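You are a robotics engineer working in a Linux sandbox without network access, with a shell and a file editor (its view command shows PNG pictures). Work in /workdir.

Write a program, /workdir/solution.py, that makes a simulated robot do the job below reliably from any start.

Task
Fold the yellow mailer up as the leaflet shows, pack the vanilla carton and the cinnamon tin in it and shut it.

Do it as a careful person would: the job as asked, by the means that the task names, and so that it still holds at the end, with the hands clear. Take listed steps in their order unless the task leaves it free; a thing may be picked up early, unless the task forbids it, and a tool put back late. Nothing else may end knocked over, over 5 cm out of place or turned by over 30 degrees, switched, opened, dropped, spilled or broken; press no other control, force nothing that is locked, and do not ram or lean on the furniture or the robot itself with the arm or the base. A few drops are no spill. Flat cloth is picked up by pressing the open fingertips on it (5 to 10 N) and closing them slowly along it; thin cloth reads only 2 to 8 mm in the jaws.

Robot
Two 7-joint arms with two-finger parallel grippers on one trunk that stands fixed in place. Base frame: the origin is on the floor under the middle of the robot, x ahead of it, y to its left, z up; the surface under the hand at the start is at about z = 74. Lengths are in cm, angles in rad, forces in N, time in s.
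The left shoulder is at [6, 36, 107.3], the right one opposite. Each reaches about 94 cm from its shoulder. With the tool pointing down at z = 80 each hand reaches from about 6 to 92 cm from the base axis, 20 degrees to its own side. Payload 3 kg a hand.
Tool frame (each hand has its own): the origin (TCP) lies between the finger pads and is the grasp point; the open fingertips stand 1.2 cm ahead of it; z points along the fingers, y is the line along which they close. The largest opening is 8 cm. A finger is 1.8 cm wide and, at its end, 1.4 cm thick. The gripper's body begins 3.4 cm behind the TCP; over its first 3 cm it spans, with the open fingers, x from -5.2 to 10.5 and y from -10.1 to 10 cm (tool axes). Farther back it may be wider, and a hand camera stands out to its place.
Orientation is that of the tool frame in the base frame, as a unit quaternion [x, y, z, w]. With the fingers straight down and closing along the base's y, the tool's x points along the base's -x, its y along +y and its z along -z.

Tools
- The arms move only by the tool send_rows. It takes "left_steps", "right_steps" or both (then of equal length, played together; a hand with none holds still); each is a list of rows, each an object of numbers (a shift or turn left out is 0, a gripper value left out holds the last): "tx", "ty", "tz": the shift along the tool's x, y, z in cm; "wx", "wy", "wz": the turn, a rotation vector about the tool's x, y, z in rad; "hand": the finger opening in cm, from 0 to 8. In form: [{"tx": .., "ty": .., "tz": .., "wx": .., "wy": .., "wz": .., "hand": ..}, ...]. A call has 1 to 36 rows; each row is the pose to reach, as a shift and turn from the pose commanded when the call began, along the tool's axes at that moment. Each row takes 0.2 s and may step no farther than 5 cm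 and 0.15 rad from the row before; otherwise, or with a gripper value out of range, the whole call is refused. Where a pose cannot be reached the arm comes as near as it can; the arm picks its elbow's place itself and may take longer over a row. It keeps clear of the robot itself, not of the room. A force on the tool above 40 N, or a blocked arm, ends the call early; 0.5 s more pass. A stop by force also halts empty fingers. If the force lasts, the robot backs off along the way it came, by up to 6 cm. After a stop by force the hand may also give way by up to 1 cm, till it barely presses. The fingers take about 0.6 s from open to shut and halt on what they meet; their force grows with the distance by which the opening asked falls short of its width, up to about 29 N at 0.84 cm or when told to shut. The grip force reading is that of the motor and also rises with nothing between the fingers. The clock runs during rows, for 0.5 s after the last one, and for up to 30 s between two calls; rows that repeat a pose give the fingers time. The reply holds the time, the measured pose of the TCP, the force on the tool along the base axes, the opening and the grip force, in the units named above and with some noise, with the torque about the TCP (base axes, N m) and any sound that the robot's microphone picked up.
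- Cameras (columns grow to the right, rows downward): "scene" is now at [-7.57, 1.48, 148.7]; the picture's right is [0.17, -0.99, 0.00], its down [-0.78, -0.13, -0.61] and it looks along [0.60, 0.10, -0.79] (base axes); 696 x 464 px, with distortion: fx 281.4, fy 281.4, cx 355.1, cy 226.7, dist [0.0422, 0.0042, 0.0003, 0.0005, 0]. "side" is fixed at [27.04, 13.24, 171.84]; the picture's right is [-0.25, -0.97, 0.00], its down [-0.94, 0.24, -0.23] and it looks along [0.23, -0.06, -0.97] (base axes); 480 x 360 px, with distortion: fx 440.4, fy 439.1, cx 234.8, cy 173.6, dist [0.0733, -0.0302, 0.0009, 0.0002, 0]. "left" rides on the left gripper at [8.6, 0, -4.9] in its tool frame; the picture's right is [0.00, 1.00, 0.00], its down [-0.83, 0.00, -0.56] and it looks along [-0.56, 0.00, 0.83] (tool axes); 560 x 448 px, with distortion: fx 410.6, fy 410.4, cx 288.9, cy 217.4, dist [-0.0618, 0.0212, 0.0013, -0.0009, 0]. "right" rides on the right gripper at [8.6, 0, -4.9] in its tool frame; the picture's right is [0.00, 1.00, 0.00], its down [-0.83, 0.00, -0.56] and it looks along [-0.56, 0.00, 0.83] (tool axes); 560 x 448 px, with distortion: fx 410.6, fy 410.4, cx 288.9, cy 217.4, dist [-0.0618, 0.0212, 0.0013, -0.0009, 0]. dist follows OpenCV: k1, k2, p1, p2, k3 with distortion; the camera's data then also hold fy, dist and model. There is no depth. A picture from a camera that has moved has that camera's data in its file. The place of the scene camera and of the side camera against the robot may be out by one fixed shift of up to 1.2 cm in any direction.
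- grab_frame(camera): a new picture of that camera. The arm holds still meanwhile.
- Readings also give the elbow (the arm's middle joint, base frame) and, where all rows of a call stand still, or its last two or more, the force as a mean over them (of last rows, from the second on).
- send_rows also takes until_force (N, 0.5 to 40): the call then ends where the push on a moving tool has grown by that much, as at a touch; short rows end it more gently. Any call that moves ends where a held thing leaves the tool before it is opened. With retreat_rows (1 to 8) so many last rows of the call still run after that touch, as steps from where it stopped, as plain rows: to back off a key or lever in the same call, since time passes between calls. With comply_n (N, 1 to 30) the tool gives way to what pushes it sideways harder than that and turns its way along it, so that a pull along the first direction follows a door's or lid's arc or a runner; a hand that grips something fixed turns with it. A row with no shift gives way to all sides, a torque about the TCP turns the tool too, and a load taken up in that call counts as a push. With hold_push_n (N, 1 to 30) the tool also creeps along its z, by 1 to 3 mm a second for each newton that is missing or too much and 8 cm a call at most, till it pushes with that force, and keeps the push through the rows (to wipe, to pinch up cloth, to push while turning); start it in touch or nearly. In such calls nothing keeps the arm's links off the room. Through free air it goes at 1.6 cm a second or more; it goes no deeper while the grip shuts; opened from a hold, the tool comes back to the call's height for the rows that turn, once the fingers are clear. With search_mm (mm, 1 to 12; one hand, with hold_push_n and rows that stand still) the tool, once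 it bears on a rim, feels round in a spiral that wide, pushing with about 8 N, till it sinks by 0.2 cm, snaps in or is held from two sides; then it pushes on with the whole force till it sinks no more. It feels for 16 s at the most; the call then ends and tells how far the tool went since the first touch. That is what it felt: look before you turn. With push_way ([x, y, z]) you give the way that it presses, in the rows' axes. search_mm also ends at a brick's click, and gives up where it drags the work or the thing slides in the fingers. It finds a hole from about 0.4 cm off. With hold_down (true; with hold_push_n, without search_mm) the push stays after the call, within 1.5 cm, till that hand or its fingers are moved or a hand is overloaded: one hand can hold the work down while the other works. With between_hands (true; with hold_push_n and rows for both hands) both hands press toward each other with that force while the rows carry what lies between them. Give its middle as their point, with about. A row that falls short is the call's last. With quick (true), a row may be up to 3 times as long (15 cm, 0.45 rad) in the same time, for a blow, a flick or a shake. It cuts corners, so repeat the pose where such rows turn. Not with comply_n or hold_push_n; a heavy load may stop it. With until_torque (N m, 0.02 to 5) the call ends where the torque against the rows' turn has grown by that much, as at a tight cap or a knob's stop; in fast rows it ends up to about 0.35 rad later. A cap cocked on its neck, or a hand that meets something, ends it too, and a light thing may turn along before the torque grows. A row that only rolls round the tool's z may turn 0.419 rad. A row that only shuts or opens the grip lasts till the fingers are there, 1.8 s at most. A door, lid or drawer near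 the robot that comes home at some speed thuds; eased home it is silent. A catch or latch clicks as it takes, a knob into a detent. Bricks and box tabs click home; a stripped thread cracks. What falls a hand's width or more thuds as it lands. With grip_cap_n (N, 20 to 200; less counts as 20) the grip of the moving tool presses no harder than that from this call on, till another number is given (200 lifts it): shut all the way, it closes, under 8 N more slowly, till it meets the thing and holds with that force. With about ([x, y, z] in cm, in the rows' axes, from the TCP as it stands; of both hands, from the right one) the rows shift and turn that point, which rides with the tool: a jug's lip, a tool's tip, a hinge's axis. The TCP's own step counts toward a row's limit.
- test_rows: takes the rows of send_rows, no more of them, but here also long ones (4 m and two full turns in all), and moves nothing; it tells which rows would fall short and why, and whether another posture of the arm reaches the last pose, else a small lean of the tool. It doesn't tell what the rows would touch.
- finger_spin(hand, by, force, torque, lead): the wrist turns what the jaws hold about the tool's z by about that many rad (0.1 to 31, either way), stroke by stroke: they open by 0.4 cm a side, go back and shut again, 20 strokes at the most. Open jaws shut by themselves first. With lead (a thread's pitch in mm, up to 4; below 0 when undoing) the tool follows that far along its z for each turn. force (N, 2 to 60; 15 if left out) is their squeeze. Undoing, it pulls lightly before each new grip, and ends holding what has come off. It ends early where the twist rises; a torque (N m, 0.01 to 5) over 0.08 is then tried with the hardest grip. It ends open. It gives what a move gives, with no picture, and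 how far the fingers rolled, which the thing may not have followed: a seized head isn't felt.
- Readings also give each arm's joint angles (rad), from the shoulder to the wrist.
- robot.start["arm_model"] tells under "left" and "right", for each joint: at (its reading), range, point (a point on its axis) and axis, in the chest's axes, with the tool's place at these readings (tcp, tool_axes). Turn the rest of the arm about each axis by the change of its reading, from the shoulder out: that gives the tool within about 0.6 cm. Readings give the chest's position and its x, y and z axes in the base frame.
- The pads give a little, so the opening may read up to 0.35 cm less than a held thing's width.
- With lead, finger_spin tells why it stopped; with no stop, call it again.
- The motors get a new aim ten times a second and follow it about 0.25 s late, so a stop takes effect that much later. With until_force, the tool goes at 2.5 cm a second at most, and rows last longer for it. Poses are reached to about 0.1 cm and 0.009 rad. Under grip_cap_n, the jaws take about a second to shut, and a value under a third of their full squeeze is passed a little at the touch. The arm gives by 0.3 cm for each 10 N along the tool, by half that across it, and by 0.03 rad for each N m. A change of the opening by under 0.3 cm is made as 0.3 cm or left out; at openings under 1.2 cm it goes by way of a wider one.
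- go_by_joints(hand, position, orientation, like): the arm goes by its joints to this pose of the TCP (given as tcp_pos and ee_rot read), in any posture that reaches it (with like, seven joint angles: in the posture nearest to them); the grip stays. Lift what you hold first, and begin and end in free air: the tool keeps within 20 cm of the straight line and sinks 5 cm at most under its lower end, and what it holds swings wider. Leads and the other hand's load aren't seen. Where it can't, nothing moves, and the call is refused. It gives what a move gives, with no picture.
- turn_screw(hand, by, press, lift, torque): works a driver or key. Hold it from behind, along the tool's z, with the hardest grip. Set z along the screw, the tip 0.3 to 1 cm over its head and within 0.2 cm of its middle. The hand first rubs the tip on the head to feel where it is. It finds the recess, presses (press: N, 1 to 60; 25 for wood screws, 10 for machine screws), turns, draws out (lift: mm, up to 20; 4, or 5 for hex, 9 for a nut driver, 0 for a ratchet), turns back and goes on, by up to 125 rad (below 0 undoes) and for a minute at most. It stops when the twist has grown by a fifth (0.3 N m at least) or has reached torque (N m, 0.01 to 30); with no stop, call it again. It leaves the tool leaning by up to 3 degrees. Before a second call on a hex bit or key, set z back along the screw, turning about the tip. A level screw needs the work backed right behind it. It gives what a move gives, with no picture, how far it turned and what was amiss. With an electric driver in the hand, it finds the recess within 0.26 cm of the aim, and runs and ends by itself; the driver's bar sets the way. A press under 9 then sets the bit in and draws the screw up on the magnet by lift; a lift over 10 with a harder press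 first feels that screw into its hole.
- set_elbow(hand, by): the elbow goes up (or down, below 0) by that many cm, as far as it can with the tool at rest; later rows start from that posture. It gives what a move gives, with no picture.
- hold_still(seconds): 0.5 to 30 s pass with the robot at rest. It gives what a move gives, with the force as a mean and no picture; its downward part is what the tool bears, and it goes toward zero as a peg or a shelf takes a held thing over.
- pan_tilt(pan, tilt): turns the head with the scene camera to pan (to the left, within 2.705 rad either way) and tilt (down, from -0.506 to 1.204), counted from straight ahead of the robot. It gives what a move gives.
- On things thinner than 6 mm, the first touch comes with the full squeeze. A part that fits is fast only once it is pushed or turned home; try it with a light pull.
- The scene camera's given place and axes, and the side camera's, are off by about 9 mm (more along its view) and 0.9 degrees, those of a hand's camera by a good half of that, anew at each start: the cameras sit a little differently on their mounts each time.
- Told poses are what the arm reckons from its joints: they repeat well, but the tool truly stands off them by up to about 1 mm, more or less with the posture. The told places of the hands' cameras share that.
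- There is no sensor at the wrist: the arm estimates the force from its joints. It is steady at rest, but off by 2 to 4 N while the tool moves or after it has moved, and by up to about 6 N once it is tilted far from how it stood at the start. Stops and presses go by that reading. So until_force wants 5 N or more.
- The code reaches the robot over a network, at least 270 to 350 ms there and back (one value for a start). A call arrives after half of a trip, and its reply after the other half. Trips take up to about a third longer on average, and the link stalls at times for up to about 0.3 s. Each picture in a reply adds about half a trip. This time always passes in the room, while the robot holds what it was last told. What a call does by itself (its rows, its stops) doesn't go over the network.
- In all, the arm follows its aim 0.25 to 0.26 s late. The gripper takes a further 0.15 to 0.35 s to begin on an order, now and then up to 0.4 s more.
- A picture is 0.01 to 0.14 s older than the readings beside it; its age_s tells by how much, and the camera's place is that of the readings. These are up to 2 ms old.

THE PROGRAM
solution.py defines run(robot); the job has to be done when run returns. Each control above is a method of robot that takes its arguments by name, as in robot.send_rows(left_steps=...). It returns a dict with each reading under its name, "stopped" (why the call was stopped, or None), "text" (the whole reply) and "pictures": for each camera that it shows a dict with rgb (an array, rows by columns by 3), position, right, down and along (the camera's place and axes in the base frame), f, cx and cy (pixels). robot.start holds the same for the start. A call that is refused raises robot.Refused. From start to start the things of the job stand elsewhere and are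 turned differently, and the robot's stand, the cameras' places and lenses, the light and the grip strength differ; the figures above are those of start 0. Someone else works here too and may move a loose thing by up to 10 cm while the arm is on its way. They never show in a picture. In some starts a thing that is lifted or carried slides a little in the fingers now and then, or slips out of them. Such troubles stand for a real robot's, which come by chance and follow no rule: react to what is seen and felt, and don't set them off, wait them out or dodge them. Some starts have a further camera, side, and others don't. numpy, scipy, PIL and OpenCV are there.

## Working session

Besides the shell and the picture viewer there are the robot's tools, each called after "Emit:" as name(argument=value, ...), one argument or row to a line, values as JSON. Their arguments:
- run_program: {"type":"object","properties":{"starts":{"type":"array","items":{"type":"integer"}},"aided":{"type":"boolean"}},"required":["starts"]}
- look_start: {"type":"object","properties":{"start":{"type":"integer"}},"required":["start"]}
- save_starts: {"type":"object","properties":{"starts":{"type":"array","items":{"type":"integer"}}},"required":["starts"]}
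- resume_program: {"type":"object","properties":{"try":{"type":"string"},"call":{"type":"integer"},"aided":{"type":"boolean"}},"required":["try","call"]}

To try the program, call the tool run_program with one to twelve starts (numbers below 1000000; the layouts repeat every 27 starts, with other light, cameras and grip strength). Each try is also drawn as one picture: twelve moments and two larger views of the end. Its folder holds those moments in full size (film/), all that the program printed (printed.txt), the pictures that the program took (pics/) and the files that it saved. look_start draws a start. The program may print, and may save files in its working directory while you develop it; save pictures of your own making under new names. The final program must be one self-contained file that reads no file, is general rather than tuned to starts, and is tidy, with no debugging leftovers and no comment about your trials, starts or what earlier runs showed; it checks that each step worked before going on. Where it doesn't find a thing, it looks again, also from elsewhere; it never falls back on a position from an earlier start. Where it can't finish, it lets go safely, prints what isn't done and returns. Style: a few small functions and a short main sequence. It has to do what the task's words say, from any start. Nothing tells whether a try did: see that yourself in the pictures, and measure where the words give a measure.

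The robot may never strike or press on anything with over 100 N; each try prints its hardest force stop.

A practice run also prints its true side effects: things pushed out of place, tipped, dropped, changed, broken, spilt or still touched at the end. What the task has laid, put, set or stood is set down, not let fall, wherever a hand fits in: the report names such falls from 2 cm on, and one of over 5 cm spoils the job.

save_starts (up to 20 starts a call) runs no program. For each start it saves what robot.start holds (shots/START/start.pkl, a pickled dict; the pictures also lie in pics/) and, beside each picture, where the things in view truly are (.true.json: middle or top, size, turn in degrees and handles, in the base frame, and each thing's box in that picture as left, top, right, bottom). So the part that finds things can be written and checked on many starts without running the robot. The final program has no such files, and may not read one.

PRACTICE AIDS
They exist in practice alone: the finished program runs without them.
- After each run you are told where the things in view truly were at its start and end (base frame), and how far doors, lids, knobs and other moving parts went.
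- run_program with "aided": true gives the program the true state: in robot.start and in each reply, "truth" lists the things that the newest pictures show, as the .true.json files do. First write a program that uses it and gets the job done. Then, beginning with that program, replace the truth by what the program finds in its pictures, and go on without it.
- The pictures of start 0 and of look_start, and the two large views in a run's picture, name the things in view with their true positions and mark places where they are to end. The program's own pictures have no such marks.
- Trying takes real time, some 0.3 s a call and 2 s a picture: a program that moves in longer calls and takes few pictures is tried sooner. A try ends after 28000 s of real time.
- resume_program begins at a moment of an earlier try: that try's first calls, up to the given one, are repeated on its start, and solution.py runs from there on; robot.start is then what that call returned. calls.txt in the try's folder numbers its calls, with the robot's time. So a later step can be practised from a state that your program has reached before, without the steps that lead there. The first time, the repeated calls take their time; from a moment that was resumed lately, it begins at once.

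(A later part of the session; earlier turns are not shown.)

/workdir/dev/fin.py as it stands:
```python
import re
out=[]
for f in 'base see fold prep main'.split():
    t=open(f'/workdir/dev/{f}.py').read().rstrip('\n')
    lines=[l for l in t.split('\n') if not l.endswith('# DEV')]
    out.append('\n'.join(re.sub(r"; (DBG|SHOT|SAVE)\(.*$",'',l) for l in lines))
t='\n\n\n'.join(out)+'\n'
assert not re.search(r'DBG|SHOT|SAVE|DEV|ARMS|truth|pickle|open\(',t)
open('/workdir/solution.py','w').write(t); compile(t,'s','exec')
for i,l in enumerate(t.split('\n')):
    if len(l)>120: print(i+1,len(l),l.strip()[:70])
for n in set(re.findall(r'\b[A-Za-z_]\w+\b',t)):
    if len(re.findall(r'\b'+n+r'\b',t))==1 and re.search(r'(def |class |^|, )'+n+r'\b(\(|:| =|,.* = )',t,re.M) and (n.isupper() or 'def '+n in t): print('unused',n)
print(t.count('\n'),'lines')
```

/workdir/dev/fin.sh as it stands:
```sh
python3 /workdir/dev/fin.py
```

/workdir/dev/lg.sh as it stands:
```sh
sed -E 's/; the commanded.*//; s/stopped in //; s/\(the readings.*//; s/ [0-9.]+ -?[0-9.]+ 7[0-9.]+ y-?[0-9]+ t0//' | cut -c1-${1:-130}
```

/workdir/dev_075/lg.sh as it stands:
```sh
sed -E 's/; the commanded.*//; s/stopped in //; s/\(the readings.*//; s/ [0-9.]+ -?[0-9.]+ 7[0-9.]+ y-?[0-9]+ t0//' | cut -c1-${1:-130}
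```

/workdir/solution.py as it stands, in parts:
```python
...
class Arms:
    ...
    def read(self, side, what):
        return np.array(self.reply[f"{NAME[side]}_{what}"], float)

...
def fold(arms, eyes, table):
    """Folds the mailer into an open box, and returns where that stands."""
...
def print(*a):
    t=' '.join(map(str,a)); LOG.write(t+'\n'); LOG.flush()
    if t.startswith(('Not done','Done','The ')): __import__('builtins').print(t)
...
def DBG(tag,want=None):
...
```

```bash
cd /workdir; for s in 10808 10826 16227; do echo == $s; grep "   J \|  ! \|land\| lost \| taken \| eased\|lie area\| back \| down " runs/099_start$s/log.txt | sh dev/lg.sh 120 | head -40; done
```

```text
== 10808
   J <genexpr> True [-0.6  0.9  1.1  2.4 -1.3  0.8  0. ] 0.29
   J <genexpr> True [-0.5  1.1  1.3  1.8 -0.8  1.4 -0.6] 0.29
   J <genexpr> True [-0.2  1.3  1.1  1.2 -0.7  1.7 -0.8] 0.29
   J <genexpr> True [-0.4  1.2  1.2  1.7 -0.5  1.6 -0.6] 0.29
   J <genexpr> True [-0.7  0.9  1.4  2.2 -0.9  1.1 -0.3] 0.29
   J set_down True [-0.4  0.7  1.1  2.4 -1.8  0.8  0.5] 0.29
   J land True [-0.5  0.9  1.1  2.3 -1.3  0.8 -0.1] 0.29
   land True [-2.8 -0.1  3.9] [ 0.   -0.1   0.16]
236 down err -0.20 0.10 yaw 0.0 fw=89.0 L -3,0,4 0.29 R -2,0,0 8.0 
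   J tip_outer_wall True [ 0.4  1.   0.9  1.3 -1.   2.1 -0.2] 0.29
   J tip_outer_wall True [-0.4  0.9  1.1  2.2 -1.1  1.  -0.1] 0.29
   J land True [-0.5  0.9  1.1  2.3 -1.3  0.8 -0.1] 0.29
   land True [-1.7 -0.6  5.5] [ 0.03 -0.05  0.18]
282 back err -0.30 0.10 yaw 0.0 row=23 L -2,-1,6 0.29 R -2,0,0 6.05 
  ! 384.6  ['row 10 (right hand): the held thing left the tool
  ! 389.2  ['row 4 (right hand): the held thing left the tool
   J tip_outer_wall True [ 0.   0.9  1.1  1.8 -1.   1.7 -0.1] 0.29
   J tip_outer_wall True [-0.7  1.   1.2  2.4 -1.3  0.7 -0.1] 0.29
   J land True [-0.8  1.   1.1  2.4 -1.5  0.5 -0.2] 0.29
   land True [-1.3  0.3 -0.3] [-0.1  -0.05  0.04]
474 back err -0.40 -0.10 yaw 0.0 lfe=86 low=24 L -1,1,1 5.98 R -1,0,0 0.29 
  ! 503.9  ['row 3 (left hand): the held thing left the tool
  ! 583.5  ["row 4 (right hand): the force on the tool changed by as much as was asked
  ! 604.5  ['row 4 (right hand): the held thing left the tool
632 taken err -0.23 0.05 yaw -0.1  L -2,0,0 0.29 R -2,1,0 0.99 
688 taken err -0.34 -0.08 yaw -0.4  L -3,1,-1 0.29 R -2,1,0 8.0 
  ! 722.3  ['row 9 (right hand): the held thing left the tool
748 taken err -0.22 0.00 yaw 0.5  L -2,1,0 0.29 R -3,1,0 0.99 
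804 taken err -0.27 -0.03 yaw 0.1  L -2,1,0 0.29 R -3,-1,0 8.0 
866 taken err -0.15 -0.03 yaw 0.3  L -1,-1,0 7.95 R -2,-1,-1 0.29 
943 taken err -0.10 0.06 yaw -0.3  L -2,1,0 0.29 R -2,1,-1 8.0 
== 10826
   J <genexpr> True [-0.6  0.9  1.1  2.4 -1.3  0.8  0.1] 0.29
   J <genexpr> True [-0.5  1.1  1.3  1.8 -0.8  1.4 -0.5] 0.29
   J <genexpr> True [-0.2  1.3  1.1  1.3 -0.7  1.7 -0.7] 0.3
   J <genexpr> True [-0.5  1.2  1.2  1.7 -0.5  1.6 -0.6] 0.29
   J <genexpr> True [-0.7  0.9  1.4  2.3 -0.9  1.1 -0.3] 0.29
   J set_down True [-0.4  0.7  1.1  2.4 -1.8  0.8  0.5] 0.29
   J land True [-0.5  0.9  1.1  2.3 -1.3  0.9 -0.1] 0.29
   land True [-0.7  2.3  5.7] [0.   0.02 0.17]
286 down err -0.30 0.10 yaw 0.0 bw=58.1 fw=88.9 L -1,2,6 0.29 R -1,0,-1 7.97 
   J tip_outer_wall True [ 0.4  1.   0.9  1.3 -1.   2.1 -0.2] 0.29
   J tip_outer_wall True [-0.4  0.9  1.1  2.2 -1.1  1.  -0.1] 0.29
   J land True [-0.5  0.9  1.1  2.3 -1.3  0.8 -0.1] 0.29
   land True [-0.5  0.5  8.7] [ 0.01 -0.05  0.27]
331 back err 0.00 0.10 yaw 0.0 row=22 L 0,0,9 0.29 R -1,-1,-2 5.99 
  ! 435.6  ['row 3 (right hand): the held thing left the tool
   J tip_outer_wall True [ 0.   0.9  1.1  1.8 -0.9  1.7 -0.1] 0.29
   J tip_outer_wall True [-0.7  0.9  1.2  2.4 -1.3  0.7 -0.1] 0.29
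   J land True [-0.8  1.   1.1  2.4 -1.5  0.5 -0.2] 0.29
   land True [0.  2.4 3.5] [-0.05  0.05  0.2 ]
508 back err -0.50 -0.10 yaw 0.0 lfe=84 low=20 L 0,1,0 5.99 R 0,2,4 0.29 
  ! 537.8  ['row 4 (left hand): the held thing left the tool
652 taken err -0.18 -0.09 yaw 0.4  L -1,0,1 3.9 R -2,2,-3 0.29 
722 taken err -0.16 -0.05 yaw 0.2  L -1,1,0 0.29 R 0,0,-2 7.95 
== 16227
   J <genexpr> True [-0.5  0.5  1.   2.7 -1.2  0.4  0.1] 0.27
   J <genexpr> True [-0.7  0.8  1.3  2.2 -0.6  1.1 -0.6] 0.27
   J <genexpr> True [-0.5  1.   1.1  1.8 -0.5  1.4 -0.7] 0.27
   J <genexpr> True [-0.7  1.   1.2  2.1 -0.4  1.4 -0.7] 0.27
   J <genexpr> True [-1.   0.6  1.5  2.6 -0.7  0.8 -0.4] 0.27
   J set_down True [-0.2  0.5  0.9  2.5 -1.7  0.6  0.6] 0.27
   J land True [-0.3  0.7  0.9  2.4 -1.1  0.6 -0.1] 0.27
   land True [-0.6  0.4  2.2] [ 0.02 -0.01  0.05]
244 down err 0.00 0.05 yaw 0.0 bw=58.3 fw=88.9 L -1,0,2 0.27 R 1,-2,-2 7.96 
   J tip_outer_wall True [ 0.5  0.9  0.8  1.4 -0.8  2.  -0.2] 0.27
   J tip_outer_wall True [-0.3  0.7  1.   2.3 -1.   0.9 -0.1] 0.27
   J land True [-0.3  0.7  0.9  2.3 -1.1  0.6 -0.1] 0.27
   land True [-0.5  0.2  0.9] [0.02 0.   0.06]
299 back err 0.00 0.05 yaw 0.0 row=24 L 0,0,1 0.27 R 2,-2,-3 5.96 
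  ! 413.1  ['row 10 (right hand): the held thing left the tool
  ! 417.4  ['row 3 (right hand): the held thing left the tool
   J tip_outer_wall True [ 0.   0.8  1.1  1.9 -0.9  1.6 -0.1] 0.29
   J tip_outer_wall True [-0.7  0.9  1.2  2.5 -1.3  0.7 -0.1] 0.29
   J land True [-0.8  1.   1.1  2.5 -1.5  0.5 -0.1] 0.29
   land True [ 0.9 -1.1 -1. ] [ 0.    0.01 -0.01]
518 back err -0.20 -0.05 yaw 0.0 low=24 L 0,0,0 5.98 R 1,-1,-1 0.29 
  ! 552.8  ['row 3 (left hand): the held thing left the tool
700 taken err 0.00 -0.03 yaw -0.3  L -1,2,0 3.86 R 2,-1,-3 0.29 
775 taken err 0.12 -0.02 yaw 0.1  L -1,1,0 0.27 R 0,-2,-1 7.96 
```

```bash
cd /workdir; sh dev/fin.sh; cp solution.py dev/final_v5.py; mkdir -p dev_v5; cp dev/{base,see,fold,prep,main}.py dev_v5/; wc -l solution.py; grep -n "DBG\|SHOT\|SAVE\|DEV\|KEEP\|pickle\|open(\|truth" solution.py; grep -n "print(" solution.py; python3 -m pyflakes solution.py 2>&1 | head; sed -n '/^def guide/,/^def fold_ear(/p;/^def regain/,/^def tip(/p' solution.py
```

```text
unused run
1401 lines
1401 solution.py
1290:            print(f"The {item.name} slipped out of the jaws and fell into the box.")
1397:        print("Done: the mailer is folded, packed and shut.")
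1399:        print(f"Not done: {', '.join(left_to_do)} ({reason}).")
python3.13: No module named pyflakes
def guide(arms, side, poses, **options):
    """Moves the pinched mailer; tells whether it got there and is still in the jaws."""
    return not arms.move({side: poses}, holder=side, **options) and arms.pinches(side)


def land(arms, side, poses):
    """Brings the pinched mailer down on the table; one that has slid in the jaws comes to bear hard on it."""
    landed = guide(arms, side, poses, until_force=20)
    return landed and arms.read(side, "contact_force")[2] < 15


def roll_back_wall(arms, lie, box):
    """Pins the lid and rolls the floor over it, which folds the back crease; tells whether the pinch held.

    This straightens the front crease, which is therefore bent again on the way back."""
    _, angle, floor = lie
    way_out = [pin_pose(box, 24, 6), box.pose(RIGHT, (33, 22, 20), camera=(1, 1, 0)), rest_pose(RIGHT, (1, -1, 0))]
    if lie.box is not box:
        arms.move({LEFT: [wall_pose(frame.shifted((0, 0, 0.3)), LEFT, angle, floor) for frame in (lie.box, box)]}, 1.5)
        arms.move({RIGHT: way_out[:0:-1]})
    pin(arms, box, 24, 0.4)
    stops = (angle, floor), (90 + floor / 6, floor), (110, 110), (125, 143), (140, 57), ON_LID
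    held = all(guide(arms, LEFT, [wall_pose(box, LEFT, *slopes) for slopes in sweep(start, end)])
               for start, end in zip(stops, stops[1:]))
    arms.move({RIGHT: way_out})
    arms.rest(RIGHT)
    return held


def set_down(arms, side, hold, lie, place):
    """Stands the pinched mailer on its floor at `place`, front wall upright; tells whether the pinch held."""
    def pose(box, lift, angle=90, floor=0):
        return wall_pose(box.shifted((0, 0, lift)), side, angle, floor, **hold)
    box, angle, floor = lie
    if floor:
        rolling = [pose(place, 0.3, *slopes) for slopes in sweep((55, 25), (80, 0))]
        way, last = [pose(box, 1.5, angle, floor), pose(place, 1.5, 60, 25), *rolling[:2]], rolling[2:]
    else:
        way, last = [pose(box, 0.3, angle), pose(box, 0.3, max(angle, 80)), pose(place, 0.3, max(angle, 80))], []
    done = guide(arms, side, way) and land(arms, side, [*last, pose(place, 0.3), pose(place, 0.15), pose(place, 0)])
    return done


def fold_ear(arms, box, side, back):
def regain(arms, eyes, near, side, hold):
    """Lets go of a mailer that has slipped, finds it and pinches its front wall anew; returns how it lies.

    While the left hand holds it, the front wall still springs back; later a side wall keeps that upright."""
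    slack = SLANT if side == LEFT else 90
    if arms.pinches(side) and arms.aim[side][0][2] < TABLE_Z + 8:
        eased = dict(hold, angle=slack, lean=hold.get("lean", 0) - 15)
        arms.move({side: [wall_pose(near.shifted((0, 0, 0.7)), side, **eased)]}, step=1, until_force=15)
    let_go(arms, near, side)
    if side == LEFT:
        lie = find_lie(arms, eyes, near)
        arms.swing(LEFT, wall_pose(lie.box.shifted((8, 0, 22)), LEFT), EDGE_POSTURE)
    else:
        lie = Lie(find_box(arms, eyes, near), 90, 0)
    lie = lie._replace(angle=max(lie.angle, slack))
    take_hold(arms, lie.box, side, dict(hold, angle=lie.angle, floor=lie.floor))
    return lie


def despite_slips(arms, eyes, side, hold, place, step, lie=None):
    """Does a step that lifts the mailer and ends at `place`, and begins it again whenever the mailer slips."""
    for _ in range(4):
        if step(lie):
            return
        lie = regain(arms, eyes, place, side, hold)
    raise GiveUp("the mailer keeps slipping in the jaws")


def tip(arms, eyes, box, side, hold):
```

```bash
cd /workdir; python3 - <<'E'
import re
s=open('dev/fold.py').read()
s,n=re.subn(r"    done = (guide\(.*)\n    DBG\(.*# DEV\n    return done\n",r"    return \1\n",s); print(n)
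open('dev/fold.py','w').write(s)
E
sh dev/fin.sh; cp solution.py dev/final_v5.py; cp dev/{base,see,fold,prep,main}.py dev_v5/; grep -n "done" solution.py; LIM=0.1 python3 dev/k11.py 0 8
```

```text
2
unused run
1399 lines
1071:        done = pick(arms, item, frame, lean)
1072:        if done:
1077:            done = holds(arms, item)
1079:        if done:
1397:        print(f"Not done: {', '.join(left_to_do)} ({reason}).")
0 f28 L52 r:fold_ear(j2=0.09) {'leaflet': -0.1}
8 f38 L27  {}
```

Emit:
run_program(
  starts=[13500,13501,13503,13505,13506,13508,13510,13513,13517,13520,13523,13526],
)

```text
start 13500: the program ran to its end; ended at 790 s after 314 calls; force stops 1, the hardest at 40 N; side effects: none; picture: runs/100_start13500/film.png
truly, at the start (base frame, cm): yellow mailer middle [48.8, 6.6, 74.1], turned -48.0 degrees; vanilla carton middle [51.8, 36.4, 74.8], turned 83.0 degrees; yellow mailer inside top [49.1, 6.9, 74.3], turned -48.0 degrees; cinnamon tin middle [51.8, -21.0, 74.8], turned 1.0 degrees; yellow mailer right front ear middle [49.9, -6.9, 74.1], turned to -0.0 degrees (shut 90.0, open 0.0); yellow mailer right wall top middle [58.9, -4.6, 74.1], turned to 0.0 degrees (shut 90.0, open 0.0); yellow mailer right outer wall middle [56.7, -2.1, 74.1], turned to -0.0 degrees (shut 90.0, open 0.0); yellow mailer right inner wall middle [61.0, -7.0, 74.1], turned to 0.0 degrees (shut 90.0, open 0.0); yellow mailer front wall middle [42.6, 1.1, 74.1], turned to 0.0 degrees (shut 90.0, open 0.0); yellow mailer right back ear middle [62.1, 4.1, 74.1], turned to 0.0 degrees (shut 90.0, open 0.0); yellow mailer left lid wing middle [54.5, 25.1, 74.1], turned to 0.0 degrees (shut 90.0, open 0.0); shredding drum middle [47.5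, -34.5, 79.5], turned -90.0 degrees; grater housing middle [57.5, -34.0, 79.0], turned -90.0 degrees; yellow mailer back wall middle [55.0, 12.2, 74.1], turned to -0.0 degrees (shut 90.0, open 0.0); yellow mailer left back ear middle [47.6, 20.2, 74.1], turned to 0.0 degrees (shut 90.0, open 0.0); yellow mailer tuck flap middle [66.9, 23.0, 74.1], turned to -0.0 degrees (shut 90.0, open 0.0)
truly, at the end (base frame, cm): yellow mailer middle [46.3, 9.2, 74.1], turned -85.0 degrees; vanilla carton middle [46.5, 12.3, 75.1], turned -176.0 degrees; yellow mailer inside top [46.7, 9.3, 74.3], turned -85.0 degrees; grater housing middle [57.5, -34.0, 79.0], turned -90.0 degrees; shredding drum middle [47.5, -34.5, 79.5], turned -90.0 degrees; leaflet middle [77.4, -53.0, 87.3], turned -90.0 degrees; grater base middle [53.5, -53.0, 76.0], turned -90.0 degrees; heat dial middle [60.5, 58.5, 74.8], turned -90.0 degrees; grater column middle [38.5, -46.0, 77.7], turned -90.0 degrees; yellow mailer left wall top middle [45.5, 17.7, 80.0], turned to 92.2 degrees (shut 90.0, open 0.0); yellow mailer left back ear middle [48.5, 18.0, 76.9], turned to 89.5 degrees (shut 90.0, open 0.0); yellow dish middle [37.0, -34.0, 76.1], turned -90.0 degrees; yellow mailer left outer wall middle [45.5, 18.0, 77.1], turned to 89.5 degrees (shut 90.0, open 0.0); hinge pin middle [50.7, 61.5, 74.8], turned -90.0 degrees; yellow mailer left inner wall middle [45.6, 17.3, 77.1], turned to 87.1 degrees (shut 90.0, open 0.0); leaflet middle [84.6, 21.4, 87.3], turned -97.0 degrees
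truly, parts that move: yellow mailer right front ear turns from 90 (shut) to 0 (open) degrees: -0 at the start, -0 to 163 on the way, 89.5 at the end; yellow mailer right wall top turns from 90 (shut) to 0 (open) degrees: 0 at the start, 0 to 98.9 on the way, 94.9 at the end; yellow mailer right outer wall turns from 90 (shut) to 0 (open) degrees: -0 at the start, -3.1 to 90.4 on the way, 89.6 at the end; yellow mailer right inner wall turns from 90 (shut) to 0 (open) degrees: 0 at the start, 0 to 110.7 on the way, 85.4 at the end; yellow mailer front wall turns from 90 (shut) to 0 (open) degrees: 0 at the start, -12.1 to 91.3 on the way, 89.3 at the end; yellow mailer right back ear turns from 90 (shut) to 0 (open) degrees: 0 at the start, 0 to 153.9 on the way, 89.5 at the end; yellow mailer left lid wing turns from 90 (shut) to 0 (open) degrees: 0 at the start, 0 to 172 on the way, 101.7 at the end; yellow mailer back wall turns from 90 (shut) to 0 (open) degrees: -0 at the start, -0 to 138.3 on the way, 91.1 at the end
Done: the mailer is folded, packed and shut.

start 13501: the program ran to its end; ended at 755 s after 305 calls; force stops 0; side effects: none; picture: runs/100_start13501/film.png
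truly, at the start (base frame, cm): yellow mailer middle [51.3, -7.3, 74.1], turned -63.0 degrees; vanilla carton middle [53.3, 16.3, 74.8], turned -77.0 degrees; yellow mailer inside top [51.7, -7.1, 74.3], turned -63.0 degrees; cinnamon tin middle [65.3, -36.1, 74.8], turned -43.0 degrees; yellow mailer left lid wing middle [61.7, 9.0, 74.1], turned to 0.0 degrees (shut 90.0, open 0.0); yellow mailer right front ear middle [48.9, -20.7, 74.1], turned to -0.0 degrees (shut 90.0, open 0.0); yellow mailer left back ear middle [53.8, 6.1, 74.1], turned to 0.0 degrees (shut 90.0, open 0.0); hinge pin middle [55.7, 36.5, 74.8], turned -90.0 degrees; heat dial middle [65.5, 33.5, 74.8], turned -90.0 degrees; yellow mailer left inner wall middle [43.1, 9.0, 74.1], turned to 0.0 degrees (shut 90.0, open 0.0); yellow mailer left wall top middle [44.5, 6.2, 74.1], turned to 0.0 degrees (shut 90.0, open 0.0); yellow mailer right inner wall middle [59.6, -23.7, 74.1], turned to 0.0 degrees (shut 90.0, open 0.0); yellow mailer right wall top middle [58.1, -20.8, 74.1], turned to 0.0 degrees (shut 90.0, open 0.0); yellow mailer right outer wall middle [56.7, -17.8, 74.1], turned to -0.0 degrees (shut 90.0, open 0.0); yellow mailer left outer wall middle [46.0, 3.2, 74.1], turned to -0.0 degrees (shut 90.0, open 0.0); yellow mailer front wall middle [43.9, -11.1, 74.1], turned to 0.0 degrees (shut 90.0, open 0.0)
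truly, at the end (base frame, cm): yellow mailer middle [49.9, -2.1, 74.1], turned -90.0 degrees; vanilla carton middle [50.7, 1.0, 75.1], turned -1.0 degrees; yellow mailer inside top [50.3, -2.1, 74.3], turned -90.0 degrees; cinnamon tin middle [50.2, -5.2, 75.1], turned 0.0 degrees; hinge pin middle [55.7, 36.5, 74.8], turned -90.0 degrees; drip tray middle [56.7, 46.0, 75.0], turned -90.0 degrees; heat dial middle [65.5, 33.5, 74.8], turned -90.0 degrees; overflow ring middle [72.0, 43.5, 74.5], turned -90.0 degrees; grater housing middle [62.5, -59.0, 79.0], turned -90.0 degrees; shredding drum middle [52.5, -59.5, 79.5], turned -90.0 degrees; yellow dish middle [42.0, -59.0, 76.1], turned -90.0 degrees; yellow mailer right wall top middle [49.9, -10.6, 80.0], turned to 93.5 degrees (shut 90.0, open 0.0); yellow mailer right back ear middle [52.9, -10.6, 76.9], turned to 89.5 degrees (shut 90.0, open 0.0); yellow mailer right outer wall middle [49.9, -11.0, 77.1], turned to 89.5 degrees (shut 90.0, open 0.0); yellow mailer right inner wall middle [49.9, -10.3, 77.1], turned to 85.8 degrees (shut 90.0, open 0.0); yellow mailer right lid wing middle [50.0, -9.6, 77.7], turned to 95.3 degrees (shut 90.0, open 0.0)
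truly, parts that move: yellow mailer left lid wing turns from 90 (shut) to 0 (open) degrees: 0 at the start, 0 to 172 on the way, 101.7 at the end; yellow mailer right front ear turns from 90 (shut) to 0 (open) degrees: -0 at the start, -0 to 164.3 on the way, 89.5 at the end; yellow mailer left back ear turns from 90 (shut) to 0 (open) degrees: 0 at the start, -0.7 to 155.6 on the way, 89.5 at the end; yellow mailer left inner wall turns from 90 (shut) to 0 (open) degrees: 0 at the start, 0 to 109.8 on the way, 87.5 at the end; yellow mailer left wall top turns from 90 (shut) to 0 (open) degrees: 0 at the start, 0 to 99.3 on the way, 91.8 at the end; yellow mailer right inner wall turns from 90 (shut) to 0 (open) degrees: 0 at the start, 0 to 109.8 on the way, 85.8 at the end; yellow mailer right wall top turns from 90 (shut) to 0 (open) degrees: 0 at the start, 0 to 98.9 on the way, 93.5 at the end; yellow mailer right outer wall turns from 90 (shut) to 0 (open) degrees: -0 at the start, -2.4 to 90.4 on the way, 89.5 at the end
Done: the mailer is folded, packed and shut.

start 13503: the program ran to its end; ended at 757 s after 310 calls; force stops 0; side effects: none; picture: runs/100_start13503/film.png
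truly, at the start (base frame, cm): yellow mailer middle [57.2, -0.7, 74.1], turned -170.0 degrees; vanilla carton middle [61.2, 23.0, 74.8], turned -158.0 degrees; yellow mailer inside top [57.2, -1.1, 74.3], turned -170.0 degrees; cinnamon tin middle [56.0, -35.6, 74.8], turned -91.0 degrees; yellow mailer tuck flap middle [61.4, -24.7, 74.1], turned to -0.0 degrees (shut 90.0, open 0.0); yellow mailer lid middle [60.1, -17.0, 74.1], turned to -0.0 degrees (shut 90.0, open 0.0); yellow mailer right lid wing middle [50.4, -18.8, 74.1], turned to 0.0 degrees (shut 90.0, open 0.0); yellow mailer front wall middle [55.7, 7.5, 74.1], turned to 0.0 degrees (shut 90.0, open 0.0); yellow mailer left lid wing middle [69.8, -15.3, 74.1], turned to 0.0 degrees (shut 90.0, open 0.0); yellow mailer right front ear middle [45.0, 5.4, 74.1], turned to -0.0 degrees (shut 90.0, open 0.0); yellow mailer back wall middle [58.6, -9.0, 74.1], turned to -0.0 degrees (shut 90.0, open 0.0); yellow mailer right back ear middle [47.9, -10.7, 74.1], turned to 0.0 degrees (shut 90.0, open 0.0); yellow mailer left front ear middle [66.4, 9.3, 74.1], turned to -0.0 degrees (shut 90.0, open 0.0); yellow mailer left back ear middle [69.3, -6.9, 74.1], turned to 0.0 degrees (shut 90.0, open 0.0); yellow mailer right outer wall middle [45.5, -2.8, 74.1], turned to -0.0 degrees (shut 90.0, open 0.0); yellow mailer right wall top middle [42.3, -3.4, 74.1], turned to -0.0 degrees (shut 90.0, open 0.0)
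truly, at the end (base frame, cm): yellow mailer middle [49.7, -1.9, 74.1], turned -89.0 degrees; vanilla carton middle [50.1, 1.1, 75.1], turned -178.0 degrees; yellow mailer inside top [50.1, -1.9, 74.3], turned -89.0 degrees; cinnamon tin middle [50.0, -5.1, 75.1], turned -179.0 degrees; hinge pin middle [60.7, 41.5, 74.8], turned -90.0 degrees; shredding drum middle [57.5, -54.5, 79.5], turned -90.0 degrees; grater housing middle [67.5, -54.0, 79.0], turned -90.0 degrees; heat dial middle [70.5, 38.5, 74.8], turned -90.0 degrees; drip tray middle [61.7, 51.0, 75.0], turned -90.0 degrees; yellow dish middle [47.0, -54.0, 76.1], turned -90.0 degrees; overflow ring middle [77.0, 48.5, 74.5], turned -90.0 degrees; grater column middle [48.5, -66.0, 77.7], turned -90.0 degrees; yellow mailer right wall top middle [49.9, -10.4, 80.0], turned to 93.8 degrees (shut 90.0, open 0.0); yellow mailer right back ear middle [52.8, -10.4, 76.9], turned to 89.5 degrees (shut 90.0, open 0.0); yellow mailer right outer wall middle [49.9, -10.8, 77.1], turned to 89.6 degrees (shut 90.0, open 0.0); yellow mailer right inner wall middle [49.9, -10.0, 77.1], turned to 85.5 degrees (shut 90.0, open 0.0)
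truly, parts that move: yellow mailer tuck flap turns from 90 (shut) to 0 (open) degrees: -0 at the start, -0 to 113.3 on the way, 88.1 at the end; yellow mailer lid turns from 90 (shut) to 0 (open) degrees: -0 at the start, -1.1 to 91.5 on the way, 91.5 at the end; yellow mailer right lid wing turns from 90 (shut) to 0 (open) degrees: 0 at the start, 0 to 172 on the way, 101.4 at the end; yellow mailer front wall turns from 90 (shut) to 0 (open) degrees: 0 at the start, -12.9 to 91.3 on the way, 89.3 at the end; yellow mailer left lid wing turns from 90 (shut) to 0 (open) degrees: 0 at the start, 0 to 172 on the way, 95 at the end; yellow mailer right front ear turns from 90 (shut) to 0 (open) degrees: -0 at the start, -0 to 164.1 on the way, 89.5 at the end; yellow mailer back wall turns from 90 (shut) to 0 (open) degrees: -0 at the start, -0 to 138.1 on the way, 91.1 at the end; yellow mailer right back ear turns from 90 (shut) to 0 (open) degrees: 0 at the start, 0 to 150.3 on the way, 89.5 at the end
Done: the mailer is folded, packed and shut.

start 13505: the program ran to its end; ended at 844 s after 347 calls; force stops 0; side effects: none; picture: runs/100_start13505/film.png
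truly, at the start (base frame, cm): yellow mailer middle [59.1, 6.5, 74.1], turned -97.0 degrees; vanilla carton middle [61.3, 35.0, 74.8], turned 34.0 degrees; yellow mailer inside top [59.5, 6.5, 74.3], turned -97.0 degrees; cinnamon tin middle [63.1, -29.1, 74.8], turned -57.0 degrees; shredding drum middle [62.5, -39.5, 79.5], turned -90.0 degrees; grater housing middle [72.5, -39.0, 79.0], turned -90.0 degrees; yellow mailer left front ear middle [52.2, 18.3, 74.1], turned to -0.0 degrees (shut 90.0, open 0.0); yellow mailer left inner wall middle [61.2, 24.7, 74.1], turned to 0.0 degrees (shut 90.0, open 0.0); yellow mailer right inner wall middle [56.9, -11.6, 74.1], turned to 0.0 degrees (shut 90.0, open 0.0); yellow mailer left wall top middle [60.8, 21.5, 74.1], turned to 0.0 degrees (shut 90.0, open 0.0); yellow dish middle [52.0, -39.0, 76.1], turned -90.0 degrees; yellow mailer left outer wall middle [60.4, 18.3, 74.1], turned to -0.0 degrees (shut 90.0, open 0.0); yellow mailer right wall top middle [57.3, -8.4, 74.1], turned to 0.0 degrees (shut 90.0, open 0.0); yellow mailer right back ear middle [66.0, -5.2, 74.1], turned to 0.0 degrees (shut 90.0, open 0.0); yellow mailer right outer wall middle [57.7, -5.2, 74.1], turned to -0.0 degrees (shut 90.0, open 0.0); yellow mailer right lid wing middle [74.4, -5.2, 74.1], turned to 0.0 degrees (shut 90.0, open 0.0)
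truly, at the end (base frame, cm): yellow mailer middle [54.6, 4.4, 74.1], turned -84.0 degrees; vanilla carton middle [54.3, 7.3, 75.1], turned 7.0 degrees; yellow mailer inside top [55.0, 4.5, 74.3], turned -84.0 degrees; shredding drum middle [62.5, -39.5, 79.5], turned -90.0 degrees; grater housing middle [72.5, -39.0, 79.0], turned -90.0 degrees; yellow dish middle [52.0, -39.0, 76.1], turned -90.0 degrees; grater column middle [53.5, -51.0, 77.7], turned -90.0 degrees; hinge pin middle [65.7, 56.5, 74.8], turned -90.0 degrees; cheddar chunk middle [53.5, -60.0, 76.1], turned -90.0 degrees; grater base middle [68.5, -58.0, 76.0], turned -90.0 degrees; heat dial middle [75.5, 53.5, 74.8], turned -90.0 degrees; yellow mailer left wall top middle [53.7, 12.9, 80.1], turned to 90.0 degrees (shut 90.0, open 0.0); yellow mailer left back ear middle [56.7, 13.2, 76.9], turned to 89.5 degrees (shut 90.0, open 0.0); yellow mailer left outer wall middle [53.7, 13.2, 77.1], turned to 89.5 degrees (shut 90.0, open 0.0); yellow mailer left inner wall middle [53.7, 12.5, 77.2], turned to 89.3 degrees (shut 90.0, open 0.0); yellow mailer left lid wing middle [53.9, 11.9, 77.7], turned to 94.4 degrees (shut 90.0, open 0.0)
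truly, parts that move: yellow mailer left front ear turns from 90 (shut) to 0 (open) degrees: -0 at the start, -1.5 to 165.6 on the way, 89.5 at the end; yellow mailer left inner wall turns from 90 (shut) to 0 (open) degrees: 0 at the start, 0 to 107.6 on the way, 89.3 at the end; yellow mailer right inner wall turns from 90 (shut) to 0 (open) degrees: 0 at the start, 0 to 109.6 on the way, 88 at the end; yellow mailer left wall top turns from 90 (shut) to 0 (open) degrees: 0 at the start, 0 to 99.4 on the way, 90 at the end; yellow mailer left outer wall turns from 90 (shut) to 0 (open) degrees: -0 at the start, -2 to 90.4 on the way, 89.5 at the end; yellow mailer right wall top turns from 90 (shut) to 0 (open) degrees: 0 at the start, 0 to 98.6 on the way, 91.3 at the end; yellow mailer right back ear turns from 90 (shut) to 0 (open) degrees: 0 at the start, 0 to 156.1 on the way, 89.5 at the end; yellow mailer right outer wall turns from 90 (shut) to 0 (open) degrees: -0 at the start, -0.8 to 90.4 on the way, 89.8 at the end
Done: the mailer is folded, packed and shut.

start 13506: the program ran to its end; ended at 844 s after 344 calls; force stops 0; side effects: none; picture: runs/100_start13506/film.png
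truly, at the start (base frame, cm): yellow mailer middle [56.0, -10.7, 74.1], turned 97.0 degrees; vanilla carton middle [51.0, 18.1, 74.8], turned -111.0 degrees; yellow mailer inside top [55.6, -10.8, 74.3], turned 97.0 degrees; cinnamon tin middle [40.4, -31.4, 74.8], turned 118.0 degrees; yellow mailer right inner wall middle [53.7, 7.5, 74.1], turned to 0.0 degrees (shut 90.0, open 0.0); yellow mailer right wall top middle [54.1, 4.3, 74.1], turned to 0.0 degrees (shut 90.0, open 0.0); yellow mailer right back ear middle [46.5, -0.9, 74.1], turned to 0.0 degrees (shut 90.0, open 0.0); yellow mailer right outer wall middle [54.5, 1.0, 74.1], turned to -0.0 degrees (shut 90.0, open 0.0); yellow mailer right lid wing middle [38.3, -3.0, 74.1], turned to 0.0 degrees (shut 90.0, open 0.0); yellow mailer right front ear middle [62.8, 1.1, 74.1], turned to -0.0 degrees (shut 90.0, open 0.0); shredding drum middle [52.5, -44.5, 79.5], turned -90.0 degrees; yellow mailer back wall middle [47.7, -11.7, 74.1], turned to -0.0 degrees (shut 90.0, open 0.0); yellow mailer left lid wing middle [40.7, -22.5, 74.1], turned to 0.0 degrees (shut 90.0, open 0.0); yellow mailer left back ear middle [49.2, -22.5, 74.1], turned to 0.0 degrees (shut 90.0, open 0.0); yellow dish middle [42.0, -44.0, 76.1], turned -90.0 degrees; yellow mailer lid middle [39.5, -12.7, 74.1], turned to -0.0 degrees (shut 90.0, open 0.0)
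truly, at the end (base frame, cm): yellow mailer middle [45.6, -0.6, 74.1], turned -88.0 degrees; vanilla carton middle [46.1, 2.4, 75.1], turned 3.0 degrees; cinnamon tin middle [46.1, -3.8, 75.1], turned -177.0 degrees; grater housing middle [62.5, -44.0, 79.0], turned -90.0 degrees; shredding drum middle [52.5, -44.5, 79.5], turned -90.0 degrees; heat dial middle [65.5, 48.5, 74.8], turned -90.0 degrees; hinge pin middle [55.7, 51.5, 74.8], turned -90.0 degrees; yellow dish middle [42.0, -44.0, 76.1], turned -90.0 degrees; grater column middle [43.5, -56.0, 77.7], turned -90.0 degrees; drip tray middle [56.7, 61.0, 75.0], turned -90.0 degrees; overflow ring middle [72.0, 58.5, 74.5], turned -90.0 degrees; grater base middle [58.5, -63.0, 76.0], turned -90.0 degrees; leaflet middle [82.4, -63.0, 87.3], turned -90.0 degrees; cheddar chunk middle [43.5, -65.0, 76.1], turned -90.0 degrees; yellow mailer right wall top middle [45.9, -9.1, 80.0], turned to 93.2 degrees (shut 90.0, open 0.0); yellow mailer right back ear middle [48.9, -9.0, 76.9], turned to 89.5 degrees (shut 90.0, open 0.0)
truly, parts that move: yellow mailer right inner wall turns from 90 (shut) to 0 (open) degrees: 0 at the start, 0 to 111.1 on the way, 86.1 at the end; yellow mailer right wall top turns from 90 (shut) to 0 (open) degrees: 0 at the start, 0 to 99.1 on the way, 93.2 at the end; yellow mailer right back ear turns from 90 (shut) to 0 (open) degrees: 0 at the start, 0 to 153.7 on the way, 89.5 at the end; yellow mailer right outer wall turns from 90 (shut) to 0 (open) degrees: -0 at the start, -2.3 to 90.4 on the way, 89.6 at the end; yellow mailer right lid wing turns from 90 (shut) to 0 (open) degrees: 0 at the start, -2.6 to 172 on the way, 94.8 at the end; yellow mailer right front ear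 turns from 90 (shut) to 0 (open) degrees: -0 at the start, -0 to 163.5 on the way, 89.5 at the end; yellow mailer back wall turns from 90 (shut) to 0 (open) degrees: -0 at the start, -0 to 138 on the way, 91.1 at the end; yellow mailer left lid wing turns from 90 (shut) to 0 (open) degrees: 0 at the start, 0 to 172 on the way, 95.4 at the end
Done: the mailer is folded, packed and shut.

start 13508: the program ran to its end; ended at 774 s after 304 calls; force stops 0; side effects: none; picture: runs/100_start13508/film.png
truly, at the start (base frame, cm): yellow mailer middle [53.9, -17.3, 74.1], turned -69.0 degrees; vanilla carton middle [64.0, 15.4, 74.8], turned -6.0 degrees; yellow mailer inside top [54.2, -17.2, 74.3], turned -69.0 degrees; cinnamon tin middle [45.6, -46.7, 74.8], turned -76.0 degrees; shredding drum middle [57.5, -59.5, 79.5], turned -90.0 degrees; yellow mailer right inner wall middle [60.5, -34.4, 74.1], turned to 0.0 degrees (shut 90.0, open 0.0); yellow mailer left lid wing middle [65.8, -2.1, 74.1], turned to 0.0 degrees (shut 90.0, open 0.0); yellow mailer right front ear middle [50.1, -30.4, 74.1], turned to -0.0 degrees (shut 90.0, open 0.0); yellow mailer right wall top middle [59.3, -31.4, 74.1], turned to 0.0 degrees (shut 90.0, open 0.0); yellow mailer right outer wall middle [58.1, -28.3, 74.1], turned to -0.0 degrees (shut 90.0, open 0.0); yellow dish middle [47.0, -59.0, 76.1], turned -90.0 degrees; yellow mailer left back ear middle [57.6, -4.2, 74.1], turned to 0.0 degrees (shut 90.0, open 0.0); grater housing middle [67.5, -59.0, 79.0], turned -90.0 degrees; heat dial middle [70.5, 33.5, 74.8], turned -90.0 degrees; yellow mailer left inner wall middle [47.2, -0.2, 74.1], turned to 0.0 degrees (shut 90.0, open 0.0);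 yellow mailer right back ear middle [65.4, -24.5, 74.1], turned to 0.0 degrees (shut 90.0, open 0.0)
truly, at the end (base frame, cm): yellow mailer middle [49.7, -1.9, 74.1], turned -89.0 degrees; vanilla carton middle [50.4, 1.1, 75.1], turned 1.0 degrees; yellow mailer inside top [50.1, -1.9, 74.3], turned -89.0 degrees; cinnamon tin middle [50.0, -5.3, 75.1], turned -178.0 degrees; hinge pin middle [60.7, 36.5, 74.8], turned -90.0 degrees; drip tray middle [61.7, 46.0, 75.0], turned -90.0 degrees; heat dial middle [70.5, 33.5, 74.8], turned -90.0 degrees; shredding drum middle [57.5, -59.5, 79.5], turned -90.0 degrees; grater housing middle [67.5, -59.0, 79.0], turned -90.0 degrees; overflow ring middle [77.0, 43.5, 74.5], turned -90.0 degrees; yellow dish middle [47.0, -59.0, 76.1], turned -90.0 degrees; yellow mailer right wall top middle [49.9, -10.4, 80.0], turned to 93.7 degrees (shut 90.0, open 0.0); yellow mailer right back ear middle [52.8, -10.3, 76.9], turned to 89.5 degrees (shut 90.0, open 0.0); yellow mailer right outer wall middle [49.9, -10.7, 77.1], turned to 89.5 degrees (shut 90.0, open 0.0); yellow mailer right inner wall middle [49.9, -10.0, 77.1], turned to 85.6 degrees (shut 90.0, open 0.0); yellow mailer right lid wing middle [49.9, -9.1, 77.7], turned to 101.5 degrees (shut 90.0, open 0.0)
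truly, parts that move: yellow mailer right inner wall turns from 90 (shut) to 0 (open) degrees: 0 at the start, 0 to 109.7 on the way, 85.6 at the end; yellow mailer left lid wing turns from 90 (shut) to 0 (open) degrees: 0 at the start, 0 to 172 on the way, 101.7 at the end; yellow mailer right front ear turns from 90 (shut) to 0 (open) degrees: -0 at the start, -0.1 to 166.2 on the way, 89.5 at the end; yellow mailer right wall top turns from 90 (shut) to 0 (open) degrees: 0 at the start, 0 to 98.9 on the way, 93.7 at the end; yellow mailer right outer wall turns from 90 (shut) to 0 (open) degrees: -0 at the start, -2.7 to 90.4 on the way, 89.5 at the end; yellow mailer left back ear turns from 90 (shut) to 0 (open) degrees: 0 at the start, -0.3 to 158.6 on the way, 89.5 at the end; yellow mailer left inner wall turns from 90 (shut) to 0 (open) degrees: 0 at the start, 0 to 110.8 on the way, 88.1 at the end; yellow mailer right back ear turns from 90 (shut) to 0 (open) degrees: 0 at the start, 0 to 151.6 on the way, 89.5 at the end
Done: the mailer is folded, packed and shut.

start 13510: the program ran to its end; ended at 786 s after 338 calls; force stops 0; side effects: none; picture: runs/100_start13510/film.png
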